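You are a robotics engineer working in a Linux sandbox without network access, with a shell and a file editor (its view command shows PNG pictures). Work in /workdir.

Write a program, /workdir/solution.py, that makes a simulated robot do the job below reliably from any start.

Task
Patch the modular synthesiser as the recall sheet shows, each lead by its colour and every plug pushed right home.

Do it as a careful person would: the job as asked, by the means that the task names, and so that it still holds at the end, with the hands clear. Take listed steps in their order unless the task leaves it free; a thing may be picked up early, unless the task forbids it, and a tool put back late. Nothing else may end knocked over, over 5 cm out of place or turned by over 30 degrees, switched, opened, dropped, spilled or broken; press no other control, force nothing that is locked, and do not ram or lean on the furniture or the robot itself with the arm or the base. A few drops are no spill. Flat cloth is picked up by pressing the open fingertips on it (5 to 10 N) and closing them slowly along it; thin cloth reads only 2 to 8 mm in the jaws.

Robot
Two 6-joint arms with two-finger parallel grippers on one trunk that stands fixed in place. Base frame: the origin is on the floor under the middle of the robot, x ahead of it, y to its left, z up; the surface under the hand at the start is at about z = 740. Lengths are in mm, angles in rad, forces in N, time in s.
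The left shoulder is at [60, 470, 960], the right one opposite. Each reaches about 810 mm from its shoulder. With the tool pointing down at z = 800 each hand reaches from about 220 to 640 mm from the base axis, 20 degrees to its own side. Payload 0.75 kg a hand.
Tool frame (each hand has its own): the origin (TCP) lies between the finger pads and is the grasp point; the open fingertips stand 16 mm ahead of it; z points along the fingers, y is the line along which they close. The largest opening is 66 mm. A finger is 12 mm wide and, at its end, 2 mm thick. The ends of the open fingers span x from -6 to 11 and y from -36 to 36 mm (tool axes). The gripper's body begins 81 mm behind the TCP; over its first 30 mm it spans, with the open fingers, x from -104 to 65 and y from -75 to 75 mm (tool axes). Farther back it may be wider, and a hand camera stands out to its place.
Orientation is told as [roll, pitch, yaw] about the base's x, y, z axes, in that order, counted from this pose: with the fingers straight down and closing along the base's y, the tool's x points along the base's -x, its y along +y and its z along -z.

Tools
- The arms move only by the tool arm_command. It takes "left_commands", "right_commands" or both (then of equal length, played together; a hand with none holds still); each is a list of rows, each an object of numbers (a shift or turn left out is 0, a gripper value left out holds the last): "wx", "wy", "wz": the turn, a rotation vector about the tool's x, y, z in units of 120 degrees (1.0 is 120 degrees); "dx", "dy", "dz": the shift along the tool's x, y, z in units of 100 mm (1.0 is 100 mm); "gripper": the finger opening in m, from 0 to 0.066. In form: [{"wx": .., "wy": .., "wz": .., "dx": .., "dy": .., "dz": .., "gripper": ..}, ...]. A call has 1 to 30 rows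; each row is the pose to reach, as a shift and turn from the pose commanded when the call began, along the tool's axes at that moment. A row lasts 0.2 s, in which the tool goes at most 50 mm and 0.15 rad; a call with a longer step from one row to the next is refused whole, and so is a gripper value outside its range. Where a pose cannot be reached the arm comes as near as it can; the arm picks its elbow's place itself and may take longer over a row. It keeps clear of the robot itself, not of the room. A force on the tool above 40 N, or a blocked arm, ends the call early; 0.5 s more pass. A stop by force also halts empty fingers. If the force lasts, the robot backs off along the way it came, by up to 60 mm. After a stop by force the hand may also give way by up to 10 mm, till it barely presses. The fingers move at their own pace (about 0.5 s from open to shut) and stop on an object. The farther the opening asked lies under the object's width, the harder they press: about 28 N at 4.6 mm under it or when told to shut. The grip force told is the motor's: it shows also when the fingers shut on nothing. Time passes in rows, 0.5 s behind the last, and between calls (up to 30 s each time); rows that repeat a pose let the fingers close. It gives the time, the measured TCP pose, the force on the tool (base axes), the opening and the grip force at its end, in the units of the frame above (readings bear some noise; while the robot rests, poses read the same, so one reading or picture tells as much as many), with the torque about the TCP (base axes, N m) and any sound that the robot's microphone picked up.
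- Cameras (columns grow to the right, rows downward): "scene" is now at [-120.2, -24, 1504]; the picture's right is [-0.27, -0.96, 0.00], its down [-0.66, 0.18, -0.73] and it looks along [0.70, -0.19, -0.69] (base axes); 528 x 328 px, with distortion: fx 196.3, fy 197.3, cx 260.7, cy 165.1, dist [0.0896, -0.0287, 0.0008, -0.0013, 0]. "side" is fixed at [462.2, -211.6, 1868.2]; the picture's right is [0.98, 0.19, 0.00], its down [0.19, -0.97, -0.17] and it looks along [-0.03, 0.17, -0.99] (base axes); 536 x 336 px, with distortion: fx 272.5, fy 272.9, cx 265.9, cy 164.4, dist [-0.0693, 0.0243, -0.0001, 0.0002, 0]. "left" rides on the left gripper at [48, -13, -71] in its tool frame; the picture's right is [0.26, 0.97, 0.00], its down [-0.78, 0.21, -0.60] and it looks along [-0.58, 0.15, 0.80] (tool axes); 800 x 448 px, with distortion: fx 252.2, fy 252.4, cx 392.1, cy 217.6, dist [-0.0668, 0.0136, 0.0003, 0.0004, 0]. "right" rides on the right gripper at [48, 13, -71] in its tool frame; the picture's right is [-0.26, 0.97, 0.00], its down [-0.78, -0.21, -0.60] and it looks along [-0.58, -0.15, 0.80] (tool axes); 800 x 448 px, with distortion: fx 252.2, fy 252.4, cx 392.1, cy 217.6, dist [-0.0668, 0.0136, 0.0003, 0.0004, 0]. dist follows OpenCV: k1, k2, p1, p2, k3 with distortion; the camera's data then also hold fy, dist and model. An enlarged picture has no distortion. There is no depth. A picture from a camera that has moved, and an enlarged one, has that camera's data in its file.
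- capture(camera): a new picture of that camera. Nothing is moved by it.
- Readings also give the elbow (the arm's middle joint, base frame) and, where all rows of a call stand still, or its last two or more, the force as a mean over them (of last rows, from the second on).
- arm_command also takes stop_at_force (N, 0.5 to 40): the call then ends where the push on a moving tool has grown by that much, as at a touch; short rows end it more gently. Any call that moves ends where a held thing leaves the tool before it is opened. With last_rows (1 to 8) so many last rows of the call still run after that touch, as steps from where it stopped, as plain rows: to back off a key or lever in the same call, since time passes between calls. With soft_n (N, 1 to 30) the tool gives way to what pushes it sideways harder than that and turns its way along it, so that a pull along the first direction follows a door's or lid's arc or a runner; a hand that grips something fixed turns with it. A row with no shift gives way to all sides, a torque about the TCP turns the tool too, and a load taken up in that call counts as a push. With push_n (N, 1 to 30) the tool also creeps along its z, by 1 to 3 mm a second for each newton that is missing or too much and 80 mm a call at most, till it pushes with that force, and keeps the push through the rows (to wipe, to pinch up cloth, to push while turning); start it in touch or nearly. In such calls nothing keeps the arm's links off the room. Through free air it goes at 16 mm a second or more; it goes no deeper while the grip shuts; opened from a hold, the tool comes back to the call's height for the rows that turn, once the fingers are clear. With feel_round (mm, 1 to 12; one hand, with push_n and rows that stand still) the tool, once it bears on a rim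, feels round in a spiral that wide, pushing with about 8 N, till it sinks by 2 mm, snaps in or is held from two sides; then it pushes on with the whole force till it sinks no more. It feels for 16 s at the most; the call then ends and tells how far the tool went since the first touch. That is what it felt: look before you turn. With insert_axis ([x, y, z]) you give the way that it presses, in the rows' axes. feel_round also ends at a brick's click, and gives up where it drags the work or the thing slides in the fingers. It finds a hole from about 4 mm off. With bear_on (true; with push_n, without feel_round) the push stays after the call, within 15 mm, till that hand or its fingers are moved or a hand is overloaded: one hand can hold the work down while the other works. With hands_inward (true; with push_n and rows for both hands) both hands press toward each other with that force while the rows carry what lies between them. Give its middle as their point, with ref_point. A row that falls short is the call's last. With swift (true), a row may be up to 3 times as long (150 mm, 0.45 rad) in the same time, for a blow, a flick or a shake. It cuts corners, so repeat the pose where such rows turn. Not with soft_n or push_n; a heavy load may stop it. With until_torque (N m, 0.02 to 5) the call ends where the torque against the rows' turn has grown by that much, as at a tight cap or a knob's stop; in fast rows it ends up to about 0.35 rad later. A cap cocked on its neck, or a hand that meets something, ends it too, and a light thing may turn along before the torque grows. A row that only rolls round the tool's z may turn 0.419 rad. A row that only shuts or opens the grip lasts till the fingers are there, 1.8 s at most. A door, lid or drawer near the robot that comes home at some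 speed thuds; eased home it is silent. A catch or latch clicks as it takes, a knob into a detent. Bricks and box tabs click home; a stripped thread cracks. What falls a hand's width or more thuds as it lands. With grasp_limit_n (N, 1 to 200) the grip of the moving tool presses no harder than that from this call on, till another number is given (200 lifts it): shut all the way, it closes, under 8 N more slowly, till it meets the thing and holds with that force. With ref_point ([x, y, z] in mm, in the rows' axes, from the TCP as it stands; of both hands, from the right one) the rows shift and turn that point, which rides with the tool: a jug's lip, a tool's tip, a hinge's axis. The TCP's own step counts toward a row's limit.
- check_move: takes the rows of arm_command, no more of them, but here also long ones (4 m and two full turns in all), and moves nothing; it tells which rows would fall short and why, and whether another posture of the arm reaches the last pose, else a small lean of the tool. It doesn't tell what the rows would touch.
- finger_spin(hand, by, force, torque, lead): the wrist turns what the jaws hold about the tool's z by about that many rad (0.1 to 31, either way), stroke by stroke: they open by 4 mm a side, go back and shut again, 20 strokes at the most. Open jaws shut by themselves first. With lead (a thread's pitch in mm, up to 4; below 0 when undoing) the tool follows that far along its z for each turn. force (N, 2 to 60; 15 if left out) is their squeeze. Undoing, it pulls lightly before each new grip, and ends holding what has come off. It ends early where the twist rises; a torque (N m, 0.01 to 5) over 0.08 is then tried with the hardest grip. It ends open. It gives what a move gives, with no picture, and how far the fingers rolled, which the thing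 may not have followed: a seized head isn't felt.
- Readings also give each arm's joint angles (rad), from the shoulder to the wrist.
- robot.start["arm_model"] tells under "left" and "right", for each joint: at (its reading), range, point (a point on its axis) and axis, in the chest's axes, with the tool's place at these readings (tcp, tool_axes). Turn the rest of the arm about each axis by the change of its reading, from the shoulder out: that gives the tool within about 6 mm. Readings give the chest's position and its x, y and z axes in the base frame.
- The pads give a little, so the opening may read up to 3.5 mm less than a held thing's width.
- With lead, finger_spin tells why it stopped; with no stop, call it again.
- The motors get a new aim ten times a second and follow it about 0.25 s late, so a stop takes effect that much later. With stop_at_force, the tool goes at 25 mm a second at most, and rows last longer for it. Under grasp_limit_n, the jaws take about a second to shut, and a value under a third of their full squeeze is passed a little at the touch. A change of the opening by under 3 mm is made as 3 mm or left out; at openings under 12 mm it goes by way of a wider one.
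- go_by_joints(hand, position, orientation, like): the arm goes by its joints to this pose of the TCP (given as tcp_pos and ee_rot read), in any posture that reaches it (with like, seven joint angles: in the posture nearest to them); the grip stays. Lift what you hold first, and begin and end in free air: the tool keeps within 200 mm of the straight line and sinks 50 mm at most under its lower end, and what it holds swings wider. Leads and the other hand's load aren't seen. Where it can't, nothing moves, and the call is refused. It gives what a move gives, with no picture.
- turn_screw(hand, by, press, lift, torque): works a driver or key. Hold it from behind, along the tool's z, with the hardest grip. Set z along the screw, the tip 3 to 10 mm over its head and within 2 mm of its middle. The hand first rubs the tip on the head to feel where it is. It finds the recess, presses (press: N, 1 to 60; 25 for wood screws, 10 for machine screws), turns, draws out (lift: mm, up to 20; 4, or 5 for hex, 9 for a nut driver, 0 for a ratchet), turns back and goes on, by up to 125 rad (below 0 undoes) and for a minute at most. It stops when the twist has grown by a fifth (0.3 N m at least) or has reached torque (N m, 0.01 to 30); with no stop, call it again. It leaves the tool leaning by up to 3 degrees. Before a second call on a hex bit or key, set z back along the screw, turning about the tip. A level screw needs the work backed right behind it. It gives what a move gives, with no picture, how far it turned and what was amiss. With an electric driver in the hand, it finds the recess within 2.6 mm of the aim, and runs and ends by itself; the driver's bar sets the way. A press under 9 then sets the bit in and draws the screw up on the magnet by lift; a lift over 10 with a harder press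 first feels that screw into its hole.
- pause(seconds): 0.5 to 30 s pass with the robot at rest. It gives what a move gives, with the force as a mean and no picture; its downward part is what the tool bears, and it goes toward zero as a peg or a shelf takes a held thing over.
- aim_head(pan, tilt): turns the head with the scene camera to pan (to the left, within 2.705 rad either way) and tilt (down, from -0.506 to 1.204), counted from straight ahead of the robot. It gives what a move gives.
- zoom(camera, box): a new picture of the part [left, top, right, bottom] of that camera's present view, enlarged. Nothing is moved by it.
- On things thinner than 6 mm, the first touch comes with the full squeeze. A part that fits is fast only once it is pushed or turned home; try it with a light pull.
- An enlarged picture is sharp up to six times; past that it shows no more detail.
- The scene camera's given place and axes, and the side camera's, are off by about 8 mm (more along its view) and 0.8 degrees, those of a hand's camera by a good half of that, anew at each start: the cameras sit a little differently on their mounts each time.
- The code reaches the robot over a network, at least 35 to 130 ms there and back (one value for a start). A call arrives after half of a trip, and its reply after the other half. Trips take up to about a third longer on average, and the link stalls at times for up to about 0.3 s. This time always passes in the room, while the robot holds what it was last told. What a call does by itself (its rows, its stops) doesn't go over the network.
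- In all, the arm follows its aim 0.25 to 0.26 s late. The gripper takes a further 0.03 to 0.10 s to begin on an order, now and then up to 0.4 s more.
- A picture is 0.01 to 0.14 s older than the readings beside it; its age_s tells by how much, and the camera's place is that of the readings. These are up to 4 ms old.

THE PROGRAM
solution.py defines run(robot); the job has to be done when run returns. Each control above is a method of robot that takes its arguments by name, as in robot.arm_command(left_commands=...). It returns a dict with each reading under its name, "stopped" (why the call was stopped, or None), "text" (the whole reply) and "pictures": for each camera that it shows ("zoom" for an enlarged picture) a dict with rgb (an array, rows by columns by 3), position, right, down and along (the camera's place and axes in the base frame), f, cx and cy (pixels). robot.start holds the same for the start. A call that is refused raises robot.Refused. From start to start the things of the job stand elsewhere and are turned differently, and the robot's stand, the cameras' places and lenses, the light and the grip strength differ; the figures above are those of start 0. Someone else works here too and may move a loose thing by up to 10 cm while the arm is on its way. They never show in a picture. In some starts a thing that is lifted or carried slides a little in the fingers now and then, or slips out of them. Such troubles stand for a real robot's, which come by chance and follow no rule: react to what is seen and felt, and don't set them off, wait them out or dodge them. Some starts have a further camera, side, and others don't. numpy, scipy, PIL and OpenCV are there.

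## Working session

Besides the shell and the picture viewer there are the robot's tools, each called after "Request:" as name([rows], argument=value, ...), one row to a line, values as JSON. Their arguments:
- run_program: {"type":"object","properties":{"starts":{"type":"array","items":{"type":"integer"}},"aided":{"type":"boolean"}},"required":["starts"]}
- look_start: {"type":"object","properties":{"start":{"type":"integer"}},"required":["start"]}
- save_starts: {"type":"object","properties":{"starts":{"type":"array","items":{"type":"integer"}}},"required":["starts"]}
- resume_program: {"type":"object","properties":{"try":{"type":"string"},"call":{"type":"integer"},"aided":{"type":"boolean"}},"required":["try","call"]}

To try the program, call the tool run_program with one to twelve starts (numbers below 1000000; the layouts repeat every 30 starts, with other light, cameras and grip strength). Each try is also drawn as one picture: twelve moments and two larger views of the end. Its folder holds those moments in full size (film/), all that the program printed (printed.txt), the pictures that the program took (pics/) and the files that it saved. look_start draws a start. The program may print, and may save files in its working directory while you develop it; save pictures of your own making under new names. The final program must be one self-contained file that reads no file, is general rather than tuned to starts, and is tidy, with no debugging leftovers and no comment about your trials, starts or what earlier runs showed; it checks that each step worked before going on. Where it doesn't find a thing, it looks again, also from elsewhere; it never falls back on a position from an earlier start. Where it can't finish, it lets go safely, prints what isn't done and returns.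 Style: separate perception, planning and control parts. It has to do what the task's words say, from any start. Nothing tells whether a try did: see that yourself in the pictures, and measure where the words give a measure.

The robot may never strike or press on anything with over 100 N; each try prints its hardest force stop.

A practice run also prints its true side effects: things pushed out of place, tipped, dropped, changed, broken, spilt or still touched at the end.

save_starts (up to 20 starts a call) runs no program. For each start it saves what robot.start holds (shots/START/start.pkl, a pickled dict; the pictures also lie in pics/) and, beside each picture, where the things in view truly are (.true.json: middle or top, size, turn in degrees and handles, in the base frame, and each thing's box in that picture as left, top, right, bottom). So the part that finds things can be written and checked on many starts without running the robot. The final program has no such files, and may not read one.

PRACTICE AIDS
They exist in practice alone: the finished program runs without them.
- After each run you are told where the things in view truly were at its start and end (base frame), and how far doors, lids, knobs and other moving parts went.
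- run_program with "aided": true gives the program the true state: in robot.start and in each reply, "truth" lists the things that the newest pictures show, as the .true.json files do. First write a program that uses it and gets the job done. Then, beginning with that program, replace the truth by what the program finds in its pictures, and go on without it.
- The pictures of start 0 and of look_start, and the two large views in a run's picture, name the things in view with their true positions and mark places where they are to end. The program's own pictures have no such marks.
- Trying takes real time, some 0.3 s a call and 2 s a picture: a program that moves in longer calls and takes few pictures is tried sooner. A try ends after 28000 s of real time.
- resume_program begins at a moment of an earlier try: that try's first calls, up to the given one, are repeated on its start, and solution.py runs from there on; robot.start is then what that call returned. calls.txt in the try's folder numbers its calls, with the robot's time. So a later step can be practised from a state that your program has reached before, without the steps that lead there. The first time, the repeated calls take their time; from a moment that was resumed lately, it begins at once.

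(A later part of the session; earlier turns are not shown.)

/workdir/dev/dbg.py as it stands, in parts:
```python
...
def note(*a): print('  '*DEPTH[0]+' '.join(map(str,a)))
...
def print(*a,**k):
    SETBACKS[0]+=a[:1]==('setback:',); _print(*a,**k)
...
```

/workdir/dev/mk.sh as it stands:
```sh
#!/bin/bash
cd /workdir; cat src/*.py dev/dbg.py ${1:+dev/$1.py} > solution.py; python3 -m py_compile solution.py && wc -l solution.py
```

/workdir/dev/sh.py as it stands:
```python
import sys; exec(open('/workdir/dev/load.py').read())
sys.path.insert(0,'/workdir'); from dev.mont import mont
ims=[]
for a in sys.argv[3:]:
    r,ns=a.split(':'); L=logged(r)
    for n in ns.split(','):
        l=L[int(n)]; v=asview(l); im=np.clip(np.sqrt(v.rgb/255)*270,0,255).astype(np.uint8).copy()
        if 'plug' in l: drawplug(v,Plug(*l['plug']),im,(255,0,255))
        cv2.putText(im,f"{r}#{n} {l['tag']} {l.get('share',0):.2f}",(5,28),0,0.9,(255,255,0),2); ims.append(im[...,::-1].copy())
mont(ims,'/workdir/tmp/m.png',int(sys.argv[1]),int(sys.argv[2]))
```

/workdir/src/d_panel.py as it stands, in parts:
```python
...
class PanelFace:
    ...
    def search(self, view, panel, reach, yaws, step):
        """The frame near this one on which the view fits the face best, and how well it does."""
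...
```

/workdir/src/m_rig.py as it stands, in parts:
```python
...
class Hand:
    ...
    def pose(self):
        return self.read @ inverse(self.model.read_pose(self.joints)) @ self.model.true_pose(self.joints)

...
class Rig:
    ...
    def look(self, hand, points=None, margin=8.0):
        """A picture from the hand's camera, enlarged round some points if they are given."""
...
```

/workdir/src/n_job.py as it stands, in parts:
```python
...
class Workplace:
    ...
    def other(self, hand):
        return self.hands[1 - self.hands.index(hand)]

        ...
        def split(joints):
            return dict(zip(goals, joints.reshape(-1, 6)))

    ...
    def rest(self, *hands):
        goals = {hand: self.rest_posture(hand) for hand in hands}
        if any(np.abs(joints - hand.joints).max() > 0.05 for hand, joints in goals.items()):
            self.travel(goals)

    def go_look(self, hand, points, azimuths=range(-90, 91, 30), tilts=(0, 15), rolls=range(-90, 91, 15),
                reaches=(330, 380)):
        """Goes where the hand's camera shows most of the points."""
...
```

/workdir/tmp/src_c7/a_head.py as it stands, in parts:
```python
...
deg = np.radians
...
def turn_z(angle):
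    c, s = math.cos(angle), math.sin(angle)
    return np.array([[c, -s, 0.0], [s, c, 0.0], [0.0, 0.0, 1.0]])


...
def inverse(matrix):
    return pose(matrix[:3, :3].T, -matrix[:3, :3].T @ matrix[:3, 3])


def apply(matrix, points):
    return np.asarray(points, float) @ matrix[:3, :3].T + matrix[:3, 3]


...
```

```bash
cd /workdir && python3 dev/sh.py 4 400 50.86:185,186,188,203 && cp tmp/m.png tmp/m1.png && python3 dev/snap.py 3 530 50.88:292,292s,353,353s,666,666s && cat src/e_plug.py
```

```text
# --------------------------------------------------------------------------------------------------
# Perception: colours and plugs
# --------------------------------------------------------------------------------------------------

# hue in degrees, its tolerance, least saturation
HUES = {"red": (-3.0, 12.0, 0.7), "yellow": (-56.0, 9.0, 0.95), "green": (-127.0, 25.0, 0.35),
        "blue": (148.0, 22.0, 0.5), "purple": (85.0, 22.0, 0.33)}
COLOURS = (*HUES, "white")

# A plug's outline: distance from the pin's tip, radius.
PIN_LENGTH, PIN_RADIUS, BARREL_END, BARREL_RADIUS, PLUG_LENGTH = 29.4, 3.0, 61.8, 7.0, 74.0
CABLE_LENGTH, CABLE_BEND = 345.0, 34.0
GOOD_FIT = 0.55  # the least share of a plug's outline that has to lie on edges in the picture
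PROFILE = np.array([(0.0, 1.8), (1.5, PIN_RADIUS), (PIN_LENGTH, PIN_RADIUS), (PIN_LENGTH, 6.05), (30.9, BARREL_RADIUS),
                    (BARREL_END, BARREL_RADIUS), (65.6, 4.4), (PLUG_LENGTH, 3.3)])


def hue_and_saturation(logs):
    """Hue and saturation from the logarithms of red, green and blue; both are free of brightness."""
    red, blue = logs[..., 0] - logs[..., 1], logs[..., 2] - logs[..., 1]
    u, v = red - blue / 2, blue * np.sqrt(0.75)
    return np.arctan2(v, u), np.hypot(u, v)


def likeness(rgb, colour):
    """How much pixels look like a lead of this colour, from 0 to 1."""
    angle, saturation = hue_and_saturation(np.log(np.asarray(rgb, np.float32) + 4.0))
    brightest = np.max(rgb, axis=-1)
    if colour == "white":
        return ramp(saturation, 0.3, 0.15) * ramp(brightest, 70.0, 130.0)
    hue, tolerance, least = HUES[colour]
    off = np.abs(wrap(angle - deg(hue))) / deg(tolerance)
    return ramp(off, 1.4, 0.8) * ramp(saturation, 0.8 * least, 1.1 * least) * ramp(brightest, 14.0, 26.0)


@dataclass
class Plug:
    """A plug's pin tip, and its axis from the tip toward the cable."""
    tip: np.ndarray
    axis: np.ndarray

    def at(self, along):
        return self.tip + np.multiply.outer(along, self.axis)

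    def moved(self, matrix):
        return Plug(apply(matrix, self.tip), matrix[:3, :3] @ self.axis)

    def varied(self, five):
        """The plug shifted, and tilted about its barrel."""
        axis = unit(basis(self.axis) @ [five[3], five[4], 1.0])
        return Plug(self.at(40.0) + five[:3] - 40.0 * axis, axis)


# Where a plug's outline is traced: along both its sides, and round three rims (distance, radius, facing, angles).
SIDE_SPOTS = np.r_[np.arange(4.0, 25.0, 3.0), np.arange(32.0, 61.0, 2.4), 62.7, 63.7, 64.7, 68.0, 70.5, 73.0]
RIMS = ((*PROFILE[0], -1, deg([-50, -20, 20, 50])), (*PROFILE[3], -1, deg([-65, -55, -45, -35, 35, 45, 55, 65])),
        (*PROFILE[-1], 1, deg([-45, -15, 15, 45])))
OUTLINE_SPOTS = np.concatenate([SIDE_SPOTS, SIDE_SPOTS] + [np.full(len(rim[3]), rim[0]) for rim in RIMS])
ON_PIN = OUTLINE_SPOTS < PIN_LENGTH


def plug_outline(plug, eye):
    """Points of the plug's outline as seen from the eye, and the outward directions there."""
    along, radius = np.tile(SIDE_SPOTS, 2), np.tile(np.interp(SIDE_SPOTS, *PROFILE.T), 2)
    slope = (np.interp(along + 0.1, *PROFILE.T) - radius) / 0.1
    depth = (plug.tip - eye) @ plug.axis
    away = plug.tip - eye - depth * plug.axis
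    cosine = np.clip((slope * (depth + along) - radius) / np.linalg.norm(away), -0.95, 0.95)
    sine = np.sqrt(1 - cosine ** 2) * np.repeat([1, -1], len(SIDE_SPOTS))
    away, side = unit(away), unit(np.cross(plug.axis, away))
    radial = np.outer(cosine, away) + np.outer(sine, side)
    points, outward = [plug.at(along) + radius[:, None] * radial], [radial - np.outer(slope, plug.axis)]
    for rim_along, rim_radius, facing, angles in RIMS:
        radial = np.outer(np.cos(angles), away * -facing * np.sign(depth + rim_along)) + np.outer(np.sin(angles), side)
        points.append(plug.at(rim_along) + rim_radius * radial)
        normal = np.cross(np.cross(plug.axis, radial), points[-1] - eye)
        outward.append(normal * facing * np.sign(normal @ plug.axis)[:, None])
    return np.vstack(points), unit(np.vstack(outward))


class EdgeFinder:
    """Finds what may be a plug's edges in a view, near those of a guess."""

    def __init__(self, view, colour):
        self.view = view
        self.image = cv2.GaussianBlur(np.sqrt(view.rgb + 4.0), (0, 0), 0.8)
        self.colour = colour
        self.rarity = 0.0 if colour == "white" else 0.8  # walls, paper and pins look white too

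    def find(self, plug, reach):
        """For each point of the outline its pixel, its normal, and the offsets (mm) and strengths of some edges."""
        points, outward = plug_outline(plug, self.view.eye)
        pixels = self.view.project(points)
        along = self.view.project(points + 0.1 * np.cross(unit(points - self.view.eye), outward)) - pixels
        along /= np.maximum(np.linalg.norm(along, axis=1, keepdims=True), 1e-9)
        normals = np.c_[along[:, 1], -along[:, 0]]
        normals *= np.sign(np.sum(normals * (self.view.project(points + 0.1 * outward) - pixels), axis=1))[:, None]
        scale = self.view.scale_at(plug.at(40.0))
        inset, half = max(round(2.6 * scale), 4), math.ceil(2 * max(reach * scale, 2.0))
        steps = np.arange(-half - inset, half + inset + 1) / 2
        lines = pixels[:, None] + steps[None, :, None] * normals[:, None]
        spread = np.where(np.arange(len(points)) < 2 * len(SIDE_SPOTS), 0.5, 0.2)[:, None, None] * scale * along[:, None]
        profile = np.mean([sample(self.image, lines + share * spread) for share in (-1.5, -0.5, 0.5, 1.5)], axis=0)

        def beside(values, offset):
            return values[:, inset + offset:len(steps) - inset + offset]

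        step = np.linalg.norm(beside(profile, 2) - beside(profile, -2), axis=2)
        like = likeness(np.maximum(profile ** 2 - 4.0, 0.0), self.colour)
        inside, outside = np.maximum(beside(like, -inset), beside(like, -inset // 2)), beside(like, max(inset // 2, 4))
        unlike_inside, unlike_outside = 1.0 - self.rarity * inside, 1.0 - self.rarity * outside
        fitting = np.select([ON_PIN[:, None], OUTLINE_SPOTS[:, None] == PLUG_LENGTH],
                            [0.6 * unlike_inside * unlike_outside, 0.6 * inside], (0.3 + 0.7 * inside) * unlike_outside)
        peaks = (step[:, 1:-1] >= step[:, :-2]) & (step[:, 1:-1] > step[:, 2:])
        strength = (ramp(step, 0.25, 1.2) * fitting)[:, 1:-1] * peaks * self.view.shows(points, 3.0)[:, None]
        places = steps[inset + 1:-inset - 1] + peak_offset(step[:, :-2], step[:, 1:-1], step[:, 2:]).clip(-1, 1) / 2
        best = np.argsort(-strength, axis=1)[:, :5]
        return pixels, normals / scale, np.take_along_axis(places, best, 1) / scale, np.take_along_axis(strength, best, 1)


def linearised(plug, errors):
    """The errors of a plug, and their slopes along its five freedoms."""
    now = errors(plug)
    return now, np.array([(errors(plug.varied(step)) - now) / step.sum() for step in np.diag([0.01] * 3 + [0.0002] * 2)]).T


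def of_other_colour(view, plug, colour):
    """Whether a plug's barrel clearly looks like that of another lead."""
    side = unit(np.cross(plug.axis, plug.at(45.0) - view.eye))
    rgb = sample(view.rgb, view.project(plug.at(np.arange(33.0, 61.0, 2.0))[:, None] + np.outer([-3.5, 0.0, 3.5], side)))
    return max(likeness(rgb, other).mean() for other in COLOURS) > likeness(rgb, colour).mean() + 0.3


def fit_plug(view, colour, guess, prior, reaches=(4.0, 3.0, 1.5), with_pin=True):
    """Draws a guess onto the plug's edges; returns the plug and the share of its outline that lies on edges."""
    finder, plug, counted = EdgeFinder(view, colour), guess, ~ON_PIN | with_pin
    finest = max(0.11, 0.35 / view.scale_at(plug.at(40.0)))
    for reach in reaches:
        pixels, normals, offsets, strengths = finder.find(plug, reach)
        strengths *= counted[:, None]
        _, slopes = linearised(plug, lambda p: np.sum((view.project(plug_outline(p, view.eye)[0]) - pixels) * normals, axis=1))
        misfit, pulls = linearised(plug, prior)
        stiffness = pulls.T @ pulls
        scatter = np.linalg.cholesky(np.linalg.inv(slopes.T @ slopes / len(slopes) / (0.25 * reach) ** 2 + stiffness))
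        moves = np.random.default_rng(0).normal(size=(150, 5)) @ scatter.T * np.linspace(0.0, 1.3, 150)[:, None]
        for noise in np.r_[np.geomspace(max(0.1 * reach, finest), finest, 6), finest, finest]:
            support = strengths * np.exp(-0.5 * ((offsets - (moves @ slopes.T)[..., None]) / (1.5 * noise)) ** 2)
            weights = support / (support.sum(axis=2, keepdims=True) + 0.08) / (1.5 * noise) ** 2
            moves = np.linalg.solve((slopes.T * weights.sum(axis=2)[:, None]) @ slopes + stiffness,
                                    ((weights * offsets).sum(axis=2) @ slopes - misfit @ pulls)[..., None])[..., 0]
        best = np.argmax(np.log(support.sum(axis=2) + 0.08).sum(axis=1) - 0.5 * ((moves @ pulls.T + misfit) ** 2).sum(axis=1))
        plug = plug.varied(moves[best])
    if of_other_colour(view, plug, colour):
        return plug, 0.0
    shown = view.shows(plug_outline(plug, view.eye)[0], 3.0) & counted
    return plug, ramp(support[best].sum(axis=1), 0.03, 0.2).sum() / max(shown.sum(), counted.sum() / 2)


def plug_pattern():
    """Spots round a plug's barrel (along, across) and how their colour speaks for or against it."""
    parts = [(np.arange(33, 60, 3.7), (-4.5, -1.5, 1.5, 4.5), 1.0), (np.arange(64, 84, 3), (0,), 0.3),
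             (np.arange(32, 62, 5), (-10.5, 10.5), -0.8), (np.arange(68, 82, 4), (-7.5, 7.5), -0.3),
             ((18, 21.5, 25), (-5.5, 5.5), -0.4), ((10, 15, 20, 25), (0,), -0.2)]
    spots = [(along - 45.0, across, weight / len(alongs) / len(acrosses))
             for alongs, acrosses, weight in parts for along in alongs for across in acrosses]
    return np.array(spots)[:, :2], np.array(spots)[:, 2]


def sketch_plugs(view, colour, frame, half_x, half_y):
    """Rough plugs that lie on the x-y plane of a frame, found by their colour; the likeliest first."""
    xs, ys = np.arange(-half_x, half_x), np.arange(-half_y, half_y)
    flat = view.flatten(likeness(view.rgb, colour).astype(np.float32), frame, xs, ys)
    thick = cv2.blur(flat, (7, 7)) - 0.7 * cv2.blur(flat, (41, 41))
    places = np.argwhere(thick[::2, ::2] > 0.3) * 2
    places = places[np.argsort(-thick[tuple(places.T)])[:4000]]
    if not len(places):
        return []
    flat, (spots, weights), angles = cv2.GaussianBlur(flat, (0, 0), 1.0), plug_pattern(), deg(np.arange(0, 360, 7.5))
    merits = np.array([sample(flat, (places[:, None] + spots @ turn_z(-angle)[:2, :2])[..., ::-1]) @ weights for angle in angles])
    found, best = [], merits.max(axis=0)
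    while best.max() > 0.8 and len(found) < 4:
        place, angle = places[np.argmax(best)], angles[np.argmax(merits[:, np.argmax(best)])]
        axis = frame[:3, :3] @ heading(angle)
        found.append(Plug(apply(frame, [*(place + [xs[0], ys[0]]), 0.0]) - 45.0 * axis, axis))
        best[(np.abs((places - place) @ turn_z(angle)[:2, :2]) < [35.0, 11.0]).all(axis=1)] = 0.0
    return found


def near_guess(guess, shift, tilt):
    """A prior that holds a plug's barrel within about so many mm, and its axis within so many rad, of a guess."""
    return lambda plug: np.r_[(plug.at(45.0) - guess.at(45.0)) / shift, (plug.axis - guess.axis) / tilt]


def in_fingers(tool, held, shift, tilt):
    """A prior that holds a plug midway between the fingers, and near a given place in the tool frame."""
    def errors(plug):
        plug = plug.moved(into)
        return np.r_[(plug.at(spot) - held.at(spot) * [1, 0, 1]) / [shift, 0.5, shift],
                     (plug.axis - held.axis * [1, 0, 1]) / [tilt, 0.012, tilt]]
    into, spot = inverse(tool), grip_spot(held)
    return errors


def grip_spot(held):
    """How far from its tip the fingers hold a plug that is given in the tool frame."""
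    return held.tip[0] / -held.axis[0]


def lying_plugs(view, colour, middle, half):
    """The plugs of a colour that lie on a level top, within so many mm (x, y) of a place on it."""
    plugs = []
    for guess in sketch_plugs(view, colour, pose(place=middle + BARREL_RADIUS * UP), *half):
        plug, share = fit_plug(view, colour, guess, near_guess(guess, np.array([5.0, 5.0, 1.0]), np.array([0.2, 0.2, 0.04])))
        if share > GOOD_FIT:
            plugs.append(plug)
    return plugs


def outline_kernels():
    """Weights over a plug's picture (1 mm cells) for edges along it, for edges across it, and for its colour."""
    along, across = np.mgrid[-3:88, -9:10].astype(float)
    radius = np.interp(along, *PROFILE.T, left=-9.0, right=2.6)
    side, barrel = np.exp(-(np.abs(across) - radius) ** 2), (along > 33) & (along < 62) & (np.abs(across) < 5)
    ends = np.exp(-(along - PIN_LENGTH) ** 2) * (np.abs(across) < 7) + np.exp(-along ** 2) * (np.abs(across) < 3)
    return side / side.sum(), 0.4 * ends / ends.sum() - 0.5 * barrel / barrel.sum(), 0.6 * barrel / barrel.sum()


def outlined_plugs(view, colour, guess, doubt):
    """Rough plugs round a guess, found by their edges; the likeliest first."""
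    side = unit(np.cross(guess.at(45.0) - view.eye, guess.axis))
    frame = pose(np.c_[guess.axis, side, np.cross(guess.axis, side)], guess.at(45.0))
    image = cv2.GaussianBlur(view.rgb, (0, 0), max(0.4 * view.scale_at(guess.at(45.0)), 0.5))
    images = np.sqrt(image + 4.0), likeness(image, colour).astype(np.float32)
    sizes = np.exp(np.linspace(-1, 1, 5) * min(doubt / distance(view.eye, guess.at(45.0)), 0.4))
    reach, kernels, found = round(1.6 * doubt + 6), outline_kernels(), []
    xs, ys = np.arange(-48.0 - reach, 43.0 + reach), np.arange(-9.0 - reach, 10.0 + reach)
    for angle, size in itertools.product(deg(np.linspace(-1, 1, 11) * (12.0 + doubt / 2)), sizes):
        turned = frame @ pose(turn_z(angle))
        flat, like = (view.flatten(image, turned, size * xs, size * ys) for image in images)
        layers = [ramp(np.linalg.norm(np.gradient(flat, axis=axis), axis=2), 0.1, 0.6) for axis in (1, 0)] + [like]
        merits = sum(cv2.matchTemplate(layer.astype(np.float32), kernel.astype(np.float32), cv2.TM_CCORR)
                     for layer, kernel in zip(layers, kernels))
        spot = np.subtract(np.unravel_index(np.argmax(merits), merits.shape), reach)
        barrel = view.eye + (apply(turned, [*size * spot, 0.0]) - view.eye) / size
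        found.append((merits.max(), Plug(barrel - 45.0 * turned[:3, 0], turned[:3, 0])))
    plugs = []
    for _, plug in sorted(found, key=lambda item: -item[0]):
        if all(distance(plug.at(45.0), other.at(45.0)) > 8.0 for other in plugs):
            plugs.append(plug)
    return plugs[:4]


def find_plug(view, colour, guess, doubt):
    """The plug within about so many mm of a guess, and how well it fits."""
    plug, share = fit_plug(view, colour, guess, near_guess(guess, doubt, 0.03 * doubt))
    if share > 0.8 or (share > GOOD_FIT and doubt < 5.0):
        return plug, share
    fits = [fit_plug(view, colour, rough, near_guess(rough, doubt, 0.4), (5.0, 4.0, 3.0, 1.5))
            for rough in outlined_plugs(view, colour, guess, doubt)]
    return max([(plug, share + 0.03)] + fits, key=lambda fit: fit[1])


def standing_plug(view, colour, mouth):
    """The plug of this colour that stands in a jack, home or not; None if it does not show there."""
    fits = []
    for proud in (0.0, 6.0, 12.0, 18.0, 24.0):
        guess = Plug(mouth + (proud - PIN_LENGTH) * UP, UP)
        fits.append(fit_plug(view, colour, guess, near_guess(guess, np.array([0.7, 0.7, 4.0]), 0.02), (4.0, 1.5), False))
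    plug, share = max(fits, key=lambda fit: fit[1])
    note(f"standing {colour} {share:.2f}", plug.at(PIN_LENGTH) - mouth, np.degrees(plug.axis[:2]))
    return plug if share > GOOD_FIT else None


def lead_marks(view, colours, middle, half):
    """Where each lead lies on the desk, as points, and for each pair the area in which the second lies across the first."""
    frame, (xs, ys) = pose(place=[*middle[:2], TABLE_Z + 4.0]), (np.arange(-size, size) for size in half)
    masks = {colour: (view.flatten(likeness(view.rgb, colour).astype(np.float32), frame, xs, ys) > 0.5).astype(np.uint8)
             for colour in colours}
    disc = cv2.getStructuringElement(cv2.MORPH_ELLIPSE, (15, 15))
    bridged = {colour: cv2.morphologyEx(mask, cv2.MORPH_CLOSE, disc) for colour, mask in masks.items()}
    points = {colour: apply(frame, np.insert(np.argwhere(mask[::2, ::2]) * 2.0 - half, 2, 0.0, axis=1))
              for colour, mask in masks.items()}
    return points, collections.Counter({(under, over): int((bridged[under] & masks[over]).sum())
                                        for under, over in itertools.permutations(colours, 2)})
```

View /workdir/tmp/m1.png

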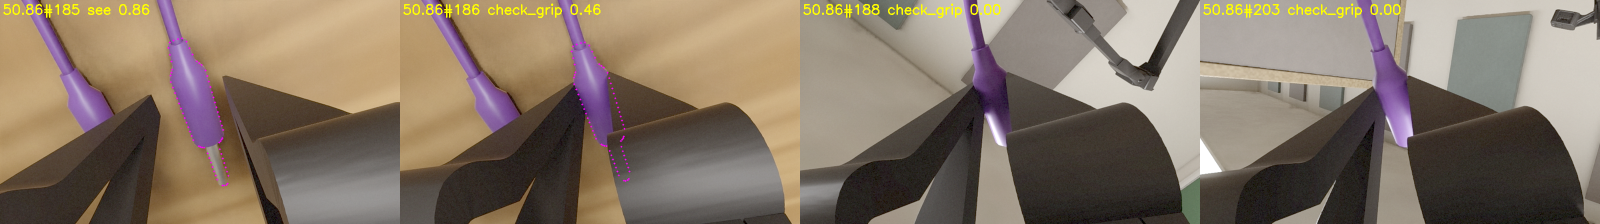

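View /workdir/tmp/m.png

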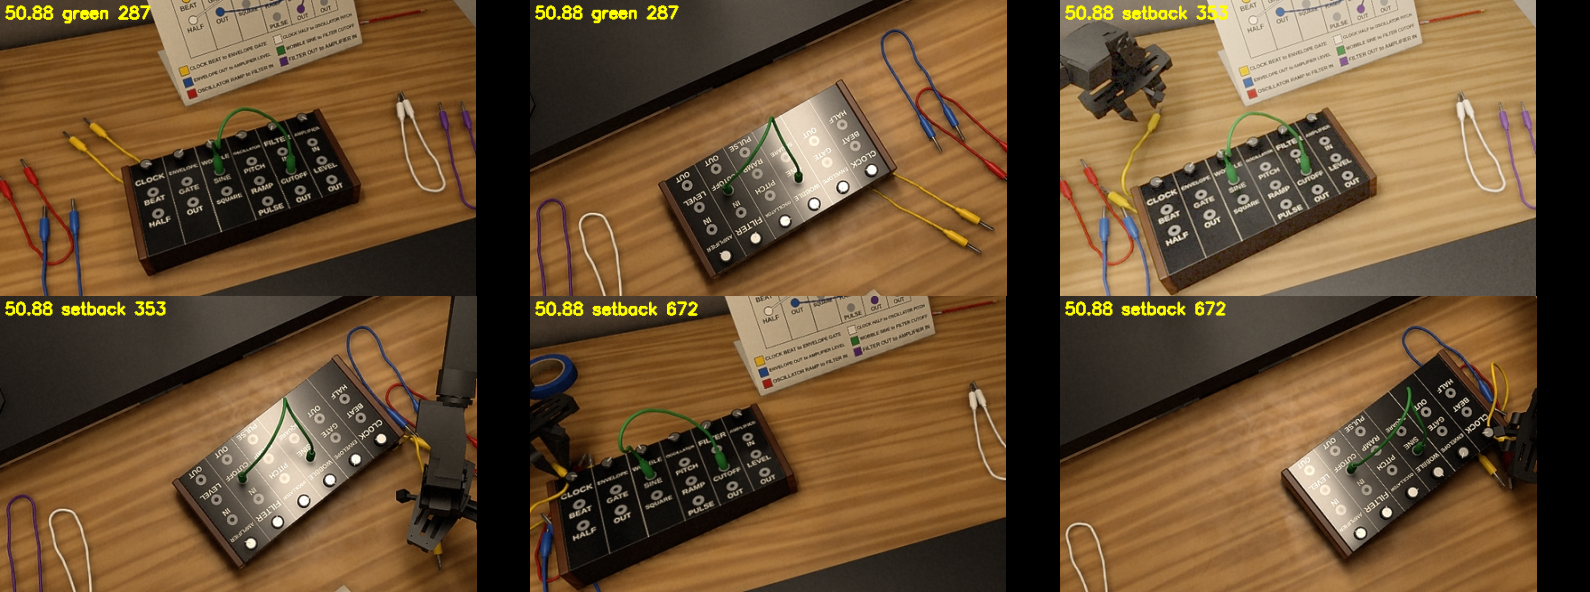

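```bash
cd /workdir; for d in runs/04[0-9]_* runs/050_*; do if grep -q ">drag_free" $d/printed.txt; then s=${d##*start}; echo "$d L$((s%30)) $(grep -m1 '^ *panel \[' $d/printed.txt | cut -c1-45) :: $(sed 's/^ *//' $d/printed.txt | grep '^>drag_free\|^drag \|shifted\|caught' | awk '/^>drag/{printf " [%s %s]",$2,$3} /^drag/{printf " %s/%s%s",$2,$3,($4=="True"?"+":"-")} /shifted/{printf " SHIFT"} /caught/{printf " CAUGHT"}' | cut -c1-330)"; fi; done; ls shots | head -40 | tr '\n' ' '
```

```text
runs/043_start58 L28   panel [361.  -55.1 800. ] 4.779404356334734 ::  [green right] 25/20+ [yellow left] 25/20- [yellow left] 25/20- [yellow left] 25/20- [yellow left] 25/20- [yellow left] 25/20-
runs/043_start68 L8   panel [395.8 -48.1 800. ] 0.163013790387012 ::  [green right] 25/35+
runs/043_start69 L9   panel [390.9  11.8 800. ] 5.365302677103823 ::  [blue left] 25/20- 25/35- 15/50- 35/45- 0/30- 10/65- 25/20+ SHIFT
runs/043_start72 L12   panel [420.2  56.4 800. ] -3.91976155645342 ::  [green right] 25/20- 25/35- 15/50- 35/45- 0/30- 10/65+ 25/20+ SHIFT
runs/050_start102 L12   panel [420.4  56.6 800. ] -3.89066019187782 ::  [green right] 25/20- 25/35- 15/50- 35/45- SHIFT [purple right] 25/20+
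runs/050_start62 L2   panel [284.9 -54.8 800. ] 4.409741347245796 ::  [white right] 25/20+ [green right] 25/20+ SHIFT
runs/050_start70 L10   panel [389.1  -6.4 800. ] -5.58186054852659 ::  [green right] CAUGHT [green right] CAUGHT [green right] 25/20+ SHIFT [blue left] 25/20+
runs/050_start73 L13   panel [422.5   8.6 800. ] -8.95858780822207 ::  [white right] 25/20+
runs/050_start88 L28   panel [361.1 -54.8 800. ] 4.670837021842868 ::  [green right] 25/20+ [yellow left] 25/20- 25/35- 15/50- 35/45- 0/30- 10/65- 25/20- 25/35- 15/50- CAUGHT SHIFT [yellow left] CAUGHT [yellow left] CAUGHT [yellow left] CAUGHT [yellow left] CAUGHT [yellow left] CAUGHT [yellow left] CAUGHT [yellow left] 25/20+ 25/35+ SHIFT SHIFT SHIFT SHIFT
runs/050_start98 L8   panel [395.8 -48.1 800. ] 0.181117639035401 ::  [green right] 25/20+ SHIFT
runs/050_start99 L9   panel [391.9  12.2 800. ] 5.309427507687979 ::  [blue left] 25/20+
0 1 10 11 12 13 14 15 16 17 18 19 2 20 21 22 23 24 25 26 27 28 29 3 4 5 6 7 8 9 
```

```bash
cd /workdir && ls shots/28 shots/28/pics; python3 -c "
import json,glob
d=json.load(open(glob.glob('shots/28/pics/*scene.true.json')[0]))
print(json.dumps(d)[:2500])"; cat dev/load.py; cat dev/res.py; cat dev/ex23.py; ls dev
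```

```text
shots/28:
pics
start.pkl

shots/28/pics:
000_left.json
000_left.png
000_left.true.json
000_right.json
000_right.png
000_right.true.json
000_scene.json
000_scene.png
000_scene.true.json
000_side.json
000_side.png
000_side.true.json
{"time_s": 0.0, "things": [{"name": "yellow patch lead", "centre": [495.0, 140.0, 743.0], "corners": [[583.0, 172.0, 746.0], [558.0, 210.0, 746.0], [421.0, 111.0, 742.0], [436.0, 85.0, 742.0]], "top_z": 746.0, "box": [293, 211, 327, 264]}, {"name": "yellow patch plug", "centre": [588.0, 230.0, 747.0], "size": [14.0, 14.0, 75.0], "yaw": 125.0, "tilt": 90, "foot_top_z": [737.0, 756.0], "box": [326, 259, 337, 286]}, {"name": "yellow patch plug", "centre": [612.0, 192.0, 747.0], "size": [14.0, 14.0, 75.0], "yaw": 123.0, "tilt": 90, "foot_top_z": [737.0, 756.0], "box": [310, 264, 322, 292]}, {"name": "white patch lead", "centre": [367.0, -381.0, 743.0], "corners": [[457.0, -403.0, 746.0], [457.0, -357.0, 746.0], [297.0, -363.0, 742.0], [290.0, -397.0, 742.0]], "top_z": 746.0, "box": [130, 112, 163, 169]}, {"name": "white patch plug", "centre": [492.0, -357.0, 747.0], "size": [14.0, 14.0, 75.0], "yaw": 90.0, "tilt": 90, "foot_top_z": [737.0, 756.0], "box": [136, 168, 147, 194]}, {"name": "white patch plug", "centre": [492.0, -402.0, 747.0], "size": [14.0, 14.0, 75.0], "yaw": 90.0, "tilt": 90, "foot_top_z": [737.0, 756.0], "box": [121, 164, 132, 190]}, {"name": "blue patch lead", "centre": [291.0, 251.0, 744.0], "corners": [[382.0, 229.0, 746.0], [382.0, 277.0, 749.0], [219.0, 270.0, 742.0], [219.0, 235.0, 742.0]], "top_z": 749.0, "box": [364, 177, 372, 203]}, {"name": "blue patch plug", "centre": [417.0, 278.0, 747.0], "size": [14.0, 14.0, 75.0], "yaw": 86.0, "tilt": 87, "foot_top_z": [736.0, 758.0], "box": [359, 203, 368, 230]}, {"name":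 "blue patch plug", "centre": [418.0, 231.0, 747.0], "size": [14.0, 14.0, 75.0], "yaw": 93.0, "tilt": 90, "foot_top_z": [737.0, 756.0]}, {"name": "green patch lead", "centre": [423.0, -218.0, 743.0], "corners": [[515.0, -231.0, 746.0], [366.0, -174.0, 742.0], [346.0, -203.0, 742.0], [498.0, -272.0, 746.0]], "top_z": 746.0, "box": [169, 168, 189, 201]}, {"name": "green patch plug", "centre": [548.0, -244.0, 747.0], "size": [14.0, 14.0, 75.0], "yaw": 70.0, "tilt": 91, "foot_top_z": [737.0, 757.0], "box": [163, 200, 182, 222]}, {"name": "green patch plug", "centre": [531.0, -286.0, 747.0], "size": [14.0, 14.0, 75.0], "yaw": 67.0, "tilt": 90, "foot_top_z": [737.0, 756.0], "box": [151, 190, 170, 212]}, {"name": "red patch lead", "centre": [413.0, 281.0, 743.0], "corners": [[505.0, 296.0, 746.0], [487.0, 337.0, 746.0], [341.0, 270.0, 742.0], [356.0, 236.0, 742.0]], "top_z": 746.0, "box": [350, 193, 379, 249]}, {"name": "red patch plug
note=lambda *a:None
import glob, pickle, sys, time, json
for _f in sorted(glob.glob('/workdir/src/*.py')): exec(compile(open(_f).read(),_f,'exec'))
np.set_printoptions(precision=2,suppress=True,linewidth=200)
def start(i): return pickle.load(open(f'/workdir/shots/{i}/start.pkl','rb'))
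def rundir(n):
    a=str(n).split('.'); return sorted(glob.glob(f'/workdir/runs/{int(a[0]):03d}_start{a[1] if len(a)>1 else "*"}'))[0]
def pic(f):
    d=json.load(open(f[:-4]+'.json')); d['rgb']=cv2.imread(f)[...,::-1]; return View(d)
def pics(n,pat='*'): return sorted(glob.glob(rundir(n)+f'/pics/{pat}.png'),key=lambda f:int(f.split('/')[-1].split('_')[0]))
def save(name,im): cv2.imwrite('/workdir/tmp/'+name,np.clip(im,0,255).astype(np.uint8)[...,::-1] if im.ndim==3 else np.clip(im,0,255).astype(np.uint8))
def logged(n):
    L=pickle.load(open(rundir(n)+'/log.pkl','rb')); fs=pics(n); J=[json.load(open(f[:-4]+'.json')) for f in fs]; k=0
    for l in L:
        for j in range(k,len(J)):
            if distance(J[j]['position'],l['view']['told'][:3,3])<0.2 and abs(J[j]['f']-l['view']['focal'][0])<0.2: l['file']=fs[j]; k=j+1; break
    return L
def asview(l):
    v=View.__new__(View); v.__dict__.update(l['view']); v.rgb=np.ascontiguousarray(cv2.imread(l['file'])[...,::-1].astype(np.float32)/l['tint'],np.float32); return v
def drawplug(v,plug,im=None,col=(0,255,0)):
    im=np.clip(v.rgb*1.3,0,255).astype(np.uint8).copy() if im is None else im
    for u in v.project(plug_outline(plug,v.eye)[0]):
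        if np.all(np.abs(u)<5000): cv2.circle(im,(int(round(u[0]*8)),int(round(u[1]*8))),10,col,-1,cv2.LINE_AA,3)
    return im
def unwarp(v,plug,res=8):
    c=plug.at(40.); side=unit(np.cross(plug.axis,c-v.eye)); F=pose(np.c_[side,plug.axis,np.cross(side,plug.axis)],plug.tip)
    return v.flatten(v.rgb,F,np.arange(-10,10,1/res),np.arange(-5,85,1/res))
# usage: res.py run.start [call [exNN]] : lists the kept states, or builds a solution.py that goes on from one
import sys,pickle,base64,glob,os
a=sys.argv[1].split('.'); d=sorted(glob.glob(f'/workdir/runs/{int(a[0]):03d}_start{a[1] if len(a)>1 else "*"}'))[0]; S=pickle.load(open(d+'/states.pkl','rb'))
if len(sys.argv)<3: print(' '.join(f'{c}{t[0]}' for c,t in S)); sys.exit()
k=[k for k in S if k[0]==int(sys.argv[2])][-1]; os.system('/workdir/dev/mk.sh '+(sys.argv[3] if len(sys.argv)>3 else ''))
open('/workdir/solution.py','a').write('\nRESUME=%r\n'%base64.b64encode(S[k]).decode()); print(os.path.basename(d),k,len(S[k]))

def job(w,tag): w.patch_lead(); print('loose',w.loose)
def snapshot(*a): pass
an9.py
balls.py
cam.py
colstat.py
dbg.py
desk.py
ed.py
ex10.py
ex11.py
ex12.py
ex13.py
ex14.py
ex15.py
ex16.py
ex17.py
ex18.py
ex19.py
ex2.py
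ex20.py
ex21.py
ex22.py
ex23.py
ex24.py
ex3.py
ex4.py
ex5.py
ex6.py
ex7.py
ex8.py
ex9.py
face.py
fitchk.py
forces.py
kin.py
last.sh
lg.sh
lm.py
load.py
mk.sh
mock.py
mont.py
overlap.py
pan0.py
presses.py
prof.py
raw.py
recal0.py
rel.py
res.py
resid.py
ring.py
ring2.py
sb.sh
sh.py
snap.py
snaps.py
state.py
t1.py
takes.py
uw.py
winding.py
```

```bash
cd /workdir && cat dev/overlap.py | head -40; for n in 17 18 19 20 21; do echo "--- ex$n"; head -c 1500 dev/ex$n.py; done
```

```text
exec(open("dev/load.py").read())
known={}
for f in glob.glob('runs/0[23]*/cal.pkl'):
    known[int(f.split('start')[1].split('/')[0])%30]=pickle.load(open(f,'rb'))['P'] if 0 else None
import re
for f in sorted(glob.glob('runs/0[23]*/printed.txt')):
    m=re.search(r'panel \[([^\]]*)\] (\S+)',open(f).read())
    if m: known[int(f.split('start')[1].split('/')[0])%30]=pose(turn_z(deg(float(m[2]))),list(map(float,m[1].split())))
for i in range(30):
    s=start(i); P=known.get(i); src='run'
    if P is None:
        for cam in ('side','scene','left','right'):
            if cam in s['pictures']:
                v=View(s['pictures'][cam]); g=sight_panel(v)
                if g: F=v.camera@inverse(g.camera_on_panel); P=pose(turn_z(math.atan2(F[1,0],F[0,0])),F[:3,3]); src=cam; break
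    if P is None: print(i,'?'); continue
    T={}
    for f in glob.glob(f'shots/{i}/pics/*.true.json'):
        d=json.load(open(f))
        for t in (d if isinstance(d,list) else d['things']):
            if 'lead' in t['name']: T[t['name'][0]]=t
    out=[]
    for c,t in T.items():
        q=apply(inverse(P),np.array(t['corners'],float)); pts=np.vstack([np.linspace(q[k],q[(k+1)%4],30) for k in range(4)])
        depth=np.minimum(np.minimum(pts[:,0]+70,108-pts[:,0]),181-np.abs(pts[:,1])).max()
        if depth>-8: out.append(f'{c}:{depth:.0f}')
    print(i,src,P[:3,3].round(),*out)
--- ex17
def run(robot):
    w=Patcher(robot); rig=w.rig; L,R=w.hands
    try:
        w.prepare(); stash(w); w.take_stock('left'); col='red'
        w.pick(L,col,w.lying['left'][col],PIN_SPOT); w.lift(L); w.hang(L); w.take(R,col,hanging_plug(L.plug()),PUSH_GRIP,45.0); print('READY',NC[0])
        own=w.press
        def builtin(soft):
            def press(hand,home,offset):
                for n in (6,12,18,24,30):
                    ax=[float(a) for a in hand.read[:3,:3].T@(hand.read[:3,:3]@hand.pose[:3,:3].T@-UP)]
                    rig.play({hand:[hand.aim]*10},push_n=n,insert_axis=ax,**({'soft_n':soft} if soft else {})); hand.aim=hand.joints-offset; hand.trail=np.zeros(6)
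                    sn='snap' in rig.reply['text']; note('push',n,hand.pose[:3,3]-home[:3,3],hand.force,sn,rig.reply['text'].split('\n')[0][:100])
                    if sn: return True
                return False
            return press
        def pull(hand,*a):
            T=hand.pose; rig.follow({hand:hand.line_to(shifted(T,70*UP))},30.); note('pulled',hand.pose[:3,3]-T[:3,3],hand.gap); w.check_grip(hand,col)
        w.let_go=pull
        for k,jack in enumerate((9,7,10,9,7,10,6)):
            w.press=[own,builtin(None),builtin(2)][(k+k//3)%3]; note('METHOD',(k+k//3)%3)
            with attempt(): w.insert(R,col,jack)
            w.room.set_seated(jack,None)
            if R.held is None: break
    except Exception as e: print('FAILED',now(),repr(e),[f'{f.name}:{f.lineno}' for f in traceback.extract_tb(--- ex18
def run(robot):
    import re
    w=Patcher(robot); rng=np.random.default_rng(0); out=[]
    for h in w.hands:
        w.rest(*w.hands); n=0
        w.travel({h:h.model.posture(pose(tool_axes(h.model.sign*0.9,0.8,0),[300,0,1060.]))})
        while n<70:
            A=tool_axes(deg(rng.uniform(-30,95))*h.model.sign,deg(rng.uniform(40,62)),deg(rng.uniform(-15,15))); p=np.array([rng.uniform(190,330),rng.uniform(-220,220),935.])
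            js=[h.model.posture(pose(A,p-k*4*UP),0.15) for k in range(30)]
            if any(j is None for j in js): continue
            n+=1; t=robot.check_move(**{f'{h.side}_commands':[h.row(j) for j in js]})['text']; out.append((h.side,js,t))
            if n<3: print(t[:500])
    pickle.dump(out,open('cm.pkl','wb')); print((' '*200+'\n')*6)
--- ex19
def run(robot):
    rig=Rig(robot); h=rig.hands['right']; out=[]; rng=np.random.default_rng(0)
    def st(): out.append((h.aim.copy(),h.joints.copy(),h.force.copy(),np.array(rig.reply['right_moment'])))
    st(); base=h.aim.copy()
    up=h.model.posture(shifted(h.model.true_pose(base),22*UP))
    for k in range(14):
        a=up+rng.uniform(-1,1,6)*[0.008,0.012,0.012,0.04,0.04,0.04]
        rig.play({h:[(a+h.aim)/2]+[a]*3}); st()
    rig.grip(h,24,1); rig.play({h:[h.model.posture(shifted(h.model.true_pose(h.aim),25*UP))]*3}); rig.follow({h:h.line_to(withdrawn(h.pose))},120)
    base=h.aim.copy()
    for k in range(10):
        a=base+rng.uniform(-1,1,6)*0.04
        rig.play({h:[(a+h.aim)/2]+[a]*3}); st()
    pickle.dump(out,open('k.pkl','wb')); print((' '*200+'\n')*6)
--- ex20
def job(w,tag):
    w.prepare()
    for side in SIDES: w.take_stock(side,False)
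    keep(w,'x'); print('calls',NC[0])
--- ex21
def tug(w,hand,anchor,direction,lengths,speed=50.0):
    first=hand.plug().at(PLUG_LENGTH)+15*UP
    for length in lengths:
        end=first+(anchor+430*direction-first)*length/430; axis=unit(anchor-end); plug=Plug(end-PLUG_LENGTH*axis,axis)
        options=[(strain(hand.model,j)+distance(j,hand.joints),j) for j,_ in carries(hand.model,hand.held,plug,10)]
        joints,=w.choose(options,lambda j:squeeze(w.clearance({hand:j}),3.0,20.0),'tug')
        ok=w.rig.follow({hand:np.linspace(hand.joints,joints,12)[1:]},speed) if length==lengths[0] else follow_on(w,hand,joints,speed)
        hand.goal=joints
        note(length,ok,hand.plug().at(PLUG_LENGTH).round(),'dist',distance(hand.plug().at(PLUG_LENGTH),anchor).round(),hand.force,np.linalg.norm(hand.force).round(1),hand.gap)
        if length in lengths[1::2] or not ok: snapshot(w,str(length))
        if not ok: break
def follow_on(w,hand,joints,speed):
    aims=np.array([hand.aim]+[j-hand.sag(j) for j in np.linspace(hand.goal,joints,6)[1:]])
    return all(w.rig.play(c) for c in timetable({hand:aims},speed,2))
def inner_plug(w,side,colour):
    return min(w.stock[side].plugs[colour],key=lambda p:abs(apply(inverse(w.room.panel),p.at(100.))[1]))
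def entry(w,plug):
    pts=plug.at(np.arange(PLUG_LENGTH,260.,2.)); q=apply(inverse(w.room.panel),pts)
    return pts[np.argmax((q[:,0]<108)&(np.abs(q[:,1])<181))]
def job(w,tag):
    if tag=='held': return go(w)
    side,w.lead,back,elev=EXP; hand=w.rig.hands[side]; plug=inner_plug(w,si
```

```bash
cd /workdir && python3 - <<'E'
exec(open("dev/load.py").read())
import re
known={}
for f in sorted(glob.glob('runs/0[2345]*/printed.txt')):
    m=re.search(r'panel \[([^\]]*)\] (\S+)',open(f).read())
    if m: known[int(f.split('start')[1].split('/')[0])%30]=pose(turn_z(deg(float(m[2]))),list(map(float,m[1].split())))
pickle.dump(known,open('tmp/known.pkl','wb'))
ims=[]
for i in range(30):
    P=known.get(i)
    if P is None: print(i,'?'); continue
    T={};PL=[]
    for f in glob.glob(f'shots/{i}/pics/*.true.json'):
        for t in json.load(open(f))['things']:
            if 'lead' in t['name']: T[t['name'].split()[0]]=t
            if 'plug' in t['name']: PL.append(t)
    out=[]
    for c,t in T.items():
        q=apply(inverse(P),np.array(t['corners'],float)); pts=np.vstack([np.linspace(q[k],q[(k+1)%4],30) for k in range(4)])
        depth=np.minimum(np.minimum(pts[:,0]+70,108-pts[:,0]),181-np.abs(pts[:,1])).max()
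        if depth>-8: out.append(f'{c}:{depth:.0f} {q[:,:2].round().astype(int).tolist()} z{[k[2] for k in t["corners"]]}')
    if out: print(i,P[:3,3].round(),*out,sep='\n    ')
E
```

```text
2
    [285. -55. 800.]
    green:10 [[125, -202], [-31, -171], [-47, -202], [114, -247]] z[746.0, 742.0, 742.0, 746.0]
4
    [ 445. -104.  800.]
    green:-2 [[156, -211], [160, -166], [-5, -221], [0, -242]] z[746.0, 746.0, 742.0, 742.0]
6 ?
8
    [396. -48. 800.]
    blue:-8 [[65, 221], [51, 271], [-103, 218], [-94, 184]] z[746.0, 748.0, 744.0, 743.0]
    green:43 [[152, -189], [0, -138], [-15, -174], [136, -231]] z[746.0, 742.0, 742.0, 746.0]
9
    [392.  12. 800.]
    blue:89 [[176, 84], [160, 125], [8, 70], [19, 38]] z[746.0, 746.0, 742.0, 742.0]
10
    [389.  -6. 800.]
    green:4 [[161, -176], [156, -131], [21, -243], [35, -259]] z[746.0, 746.0, 742.0, 742.0]
12
    [420.  57. 800.]
    green:53 [[181, -153], [23, -128], [14, -166], [173, -196]] z[746.0, 742.0, 742.0, 746.0]
20
    [400.  46. 800.]
    blue:-2 [[3, 215], [-17, 255], [-162, 180], [-146, 148]] z[746.0, 746.0, 742.0, 743.0]
28
    [361. -55. 800.]
    yellow:30 [[240, 208], [218, 248], [73, 160], [86, 133]] z[746.0, 746.0, 742.0, 742.0]
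    green:62 [[139, -188], [-5, -119], [-27, -146], [119, -228]] z[746.0, 742.0, 742.0, 746.0]
```

```bash
cd /workdir && python3 dev/res.py 50.88 && cat > dev/ex25.py <<'E'

def job(w,tag):
    P=w.room.panel
    for side,q,azs in (('left',(108,160,-58),(-60,-90,-120)),('left',(0,181,-58),(-60,-90)),('right',(30,-181,-58),(60,90)),('right',(-70,-181,-58),(30,60)),('left',(-70,100,-58),(-30,-60))):
        hand=w.rig.hands[side]; pt=apply(P,q)[None]
        for az in azs:
            for tilts in ((80,75),(70,65),(60,50)):
                try:
                    w.rest(w.other(hand)); w.go_look(hand,pt,(az-10,az,az+10),tilts,range(-180,180,15),(150,200,250))
                    v=w.rig.look(hand,pt,45.0); note(v.n,side,q,az,tilts,v.eye); break
                except Setback as e: pass
def snapshot(*a): pass
E
```

```text
44c 53a 74a 89a 103a 117a 136a 159c 163a 210c 219a 248c 257a 285c 294a 322c 331a 359c 368a 396c 405a 433c 442a 470a 477a 484a 502a 523a 535a
```

```bash
cd /workdir && python3 dev/res.py 50.88 44 ex25
```

```text
2607 solution.py
050_start88 (44, 'choose_lead') 190412
```

Request:
resume_program(try="050_start88", call=44)

```text
start 88: the program ran to its end; ended at 128 s after 20 calls; force stops 0; side effects: none; picture: runs/051_start88/film.png
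truly, at the start (base frame, mm): yellow patch lead middle [495.0, 140.0, 743.0]; yellow patch plug middle [588.0, 230.0, 747.0], turned 125.0 degrees; yellow patch plug middle [612.0, 192.0, 747.0], turned 123.0 degrees; white patch lead middle [367.0, -381.0, 743.0]; white patch plug middle [492.0, -358.0, 747.0], turned 90.0 degrees; white patch plug middle [492.0, -403.0, 747.0], turned 90.0 degrees; blue patch lead middle [292.0, 250.0, 744.0]; blue patch plug middle [417.0, 278.0, 747.0], turned 85.0 degrees; blue patch plug middle [418.0, 231.0, 747.0], turned 93.0 degrees; green patch lead middle [423.0, -218.0, 743.0]; green patch plug middle [548.0, -244.0, 747.0], turned 70.0 degrees; green patch plug middle [531.0, -286.0, 747.0], turned 67.0 degrees; red patch lead middle [413.0, 281.0, 743.0]; red patch plug middle [520.0, 351.0, 747.0], turned 113.0 degrees; red patch plug middle [537.0, 310.0, 747.0], turned 113.0 degrees; purple patch lead middle [315.0, -457.0, 743.0]
truly, at the end (base frame, mm): yellow patch lead middle [495.0, 140.0, 743.0]; yellow patch plug middle [588.0, 230.0, 747.0], turned 125.0 degrees; yellow patch plug middle [612.0, 192.0, 747.0], turned 123.0 degrees; white patch lead middle [367.0, -381.0, 743.0]; white patch plug middle [492.0, -358.0, 747.0], turned 90.0 degrees; white patch plug middle [492.0, -403.0, 747.0], turned 90.0 degrees; blue patch lead middle [292.0, 250.0, 744.0]; blue patch plug middle [417.0, 278.0, 747.0], turned 85.0 degrees; blue patch plug middle [418.0, 231.0, 747.0], turned 93.0 degrees; green patch lead middle [423.0, -218.0, 743.0]; green patch plug middle [548.0, -244.0, 747.0], turned 70.0 degrees; green patch plug middle [531.0, -286.0, 747.0], turned 67.0 degrees; red patch lead middle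 [413.0, 281.0, 743.0]; red patch plug middle [520.0, 351.0, 747.0], turned 113.0 degrees; red patch plug middle [537.0, 310.0, 747.0], turned 113.0 degrees; purple patch lead middle [315.0, -457.0, 743.0]
.7 -416.7  886.3]
8 left (-70, 100, -58) -60 (60, 50) [181.2 226.2 872.5]
                                                                                                                                                                                                                                                                                                                                                                                                                                                                                                                                                                                                                                                                                                                                                                                                                                                                                                                                                                                                                                                                                                                                                                                                                                                                                                                                                                                                                                                                                                                                                                                                                                                                                                                                                                                                                                                                                                                                                                                                                                                                                                                                                                                                        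                                                                                                                                                                                                                                                                                        
seated 0 t 128.1 real 31
```

```bash
cd /workdir && head -12 runs/051_start88/printed.txt; python3 dev/sh.py 3 530 51.88:0,1,2,3,4,5,6,7,8
```

```text
0 left (108, 160, -58) -60 (70, 65) [410.8 322.6 869.2]
1 left (108, 160, -58) -90 (70, 65) [447.5 326.4 870.2]
2 left (108, 160, -58) -120 (70, 65) [561.7 302.7 865.6]
3 left (0, 181, -58) -60 (70, 65) [267.9 299.3 802.9]
4 left (0, 181, -58) -90 (70, 65) [336.1 367.3 810.1]
5 right (30, -181, -58) 60 (70, 65) [ 309.2 -452.8  808.2]
6 right (30, -181, -58) 90 (70, 65) [ 361.  -469.4  807.5]
7 right (-70, -181, -58) 60 (60, 50) [ 199.7 -416.7  886.3]
8 left (-70, 100, -58) -60 (60, 50) [181.2 226.2 872.5]
                                                                                                                                                                                                                                                                                                                                                                                                                                                                                                                                                                                                                                                                                                                                                                                                                                                                                                                                                                                                                                                                                                                                                                                                                                                                                                                                                                                                                                                                                                               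                                                                                                                                                                                                                                                                                                                                                                                                                                                                                                                                                                                                                                                                                                                                                                                                                                                                                                                                                                                 
seated 0 t 128.1 real 31
```

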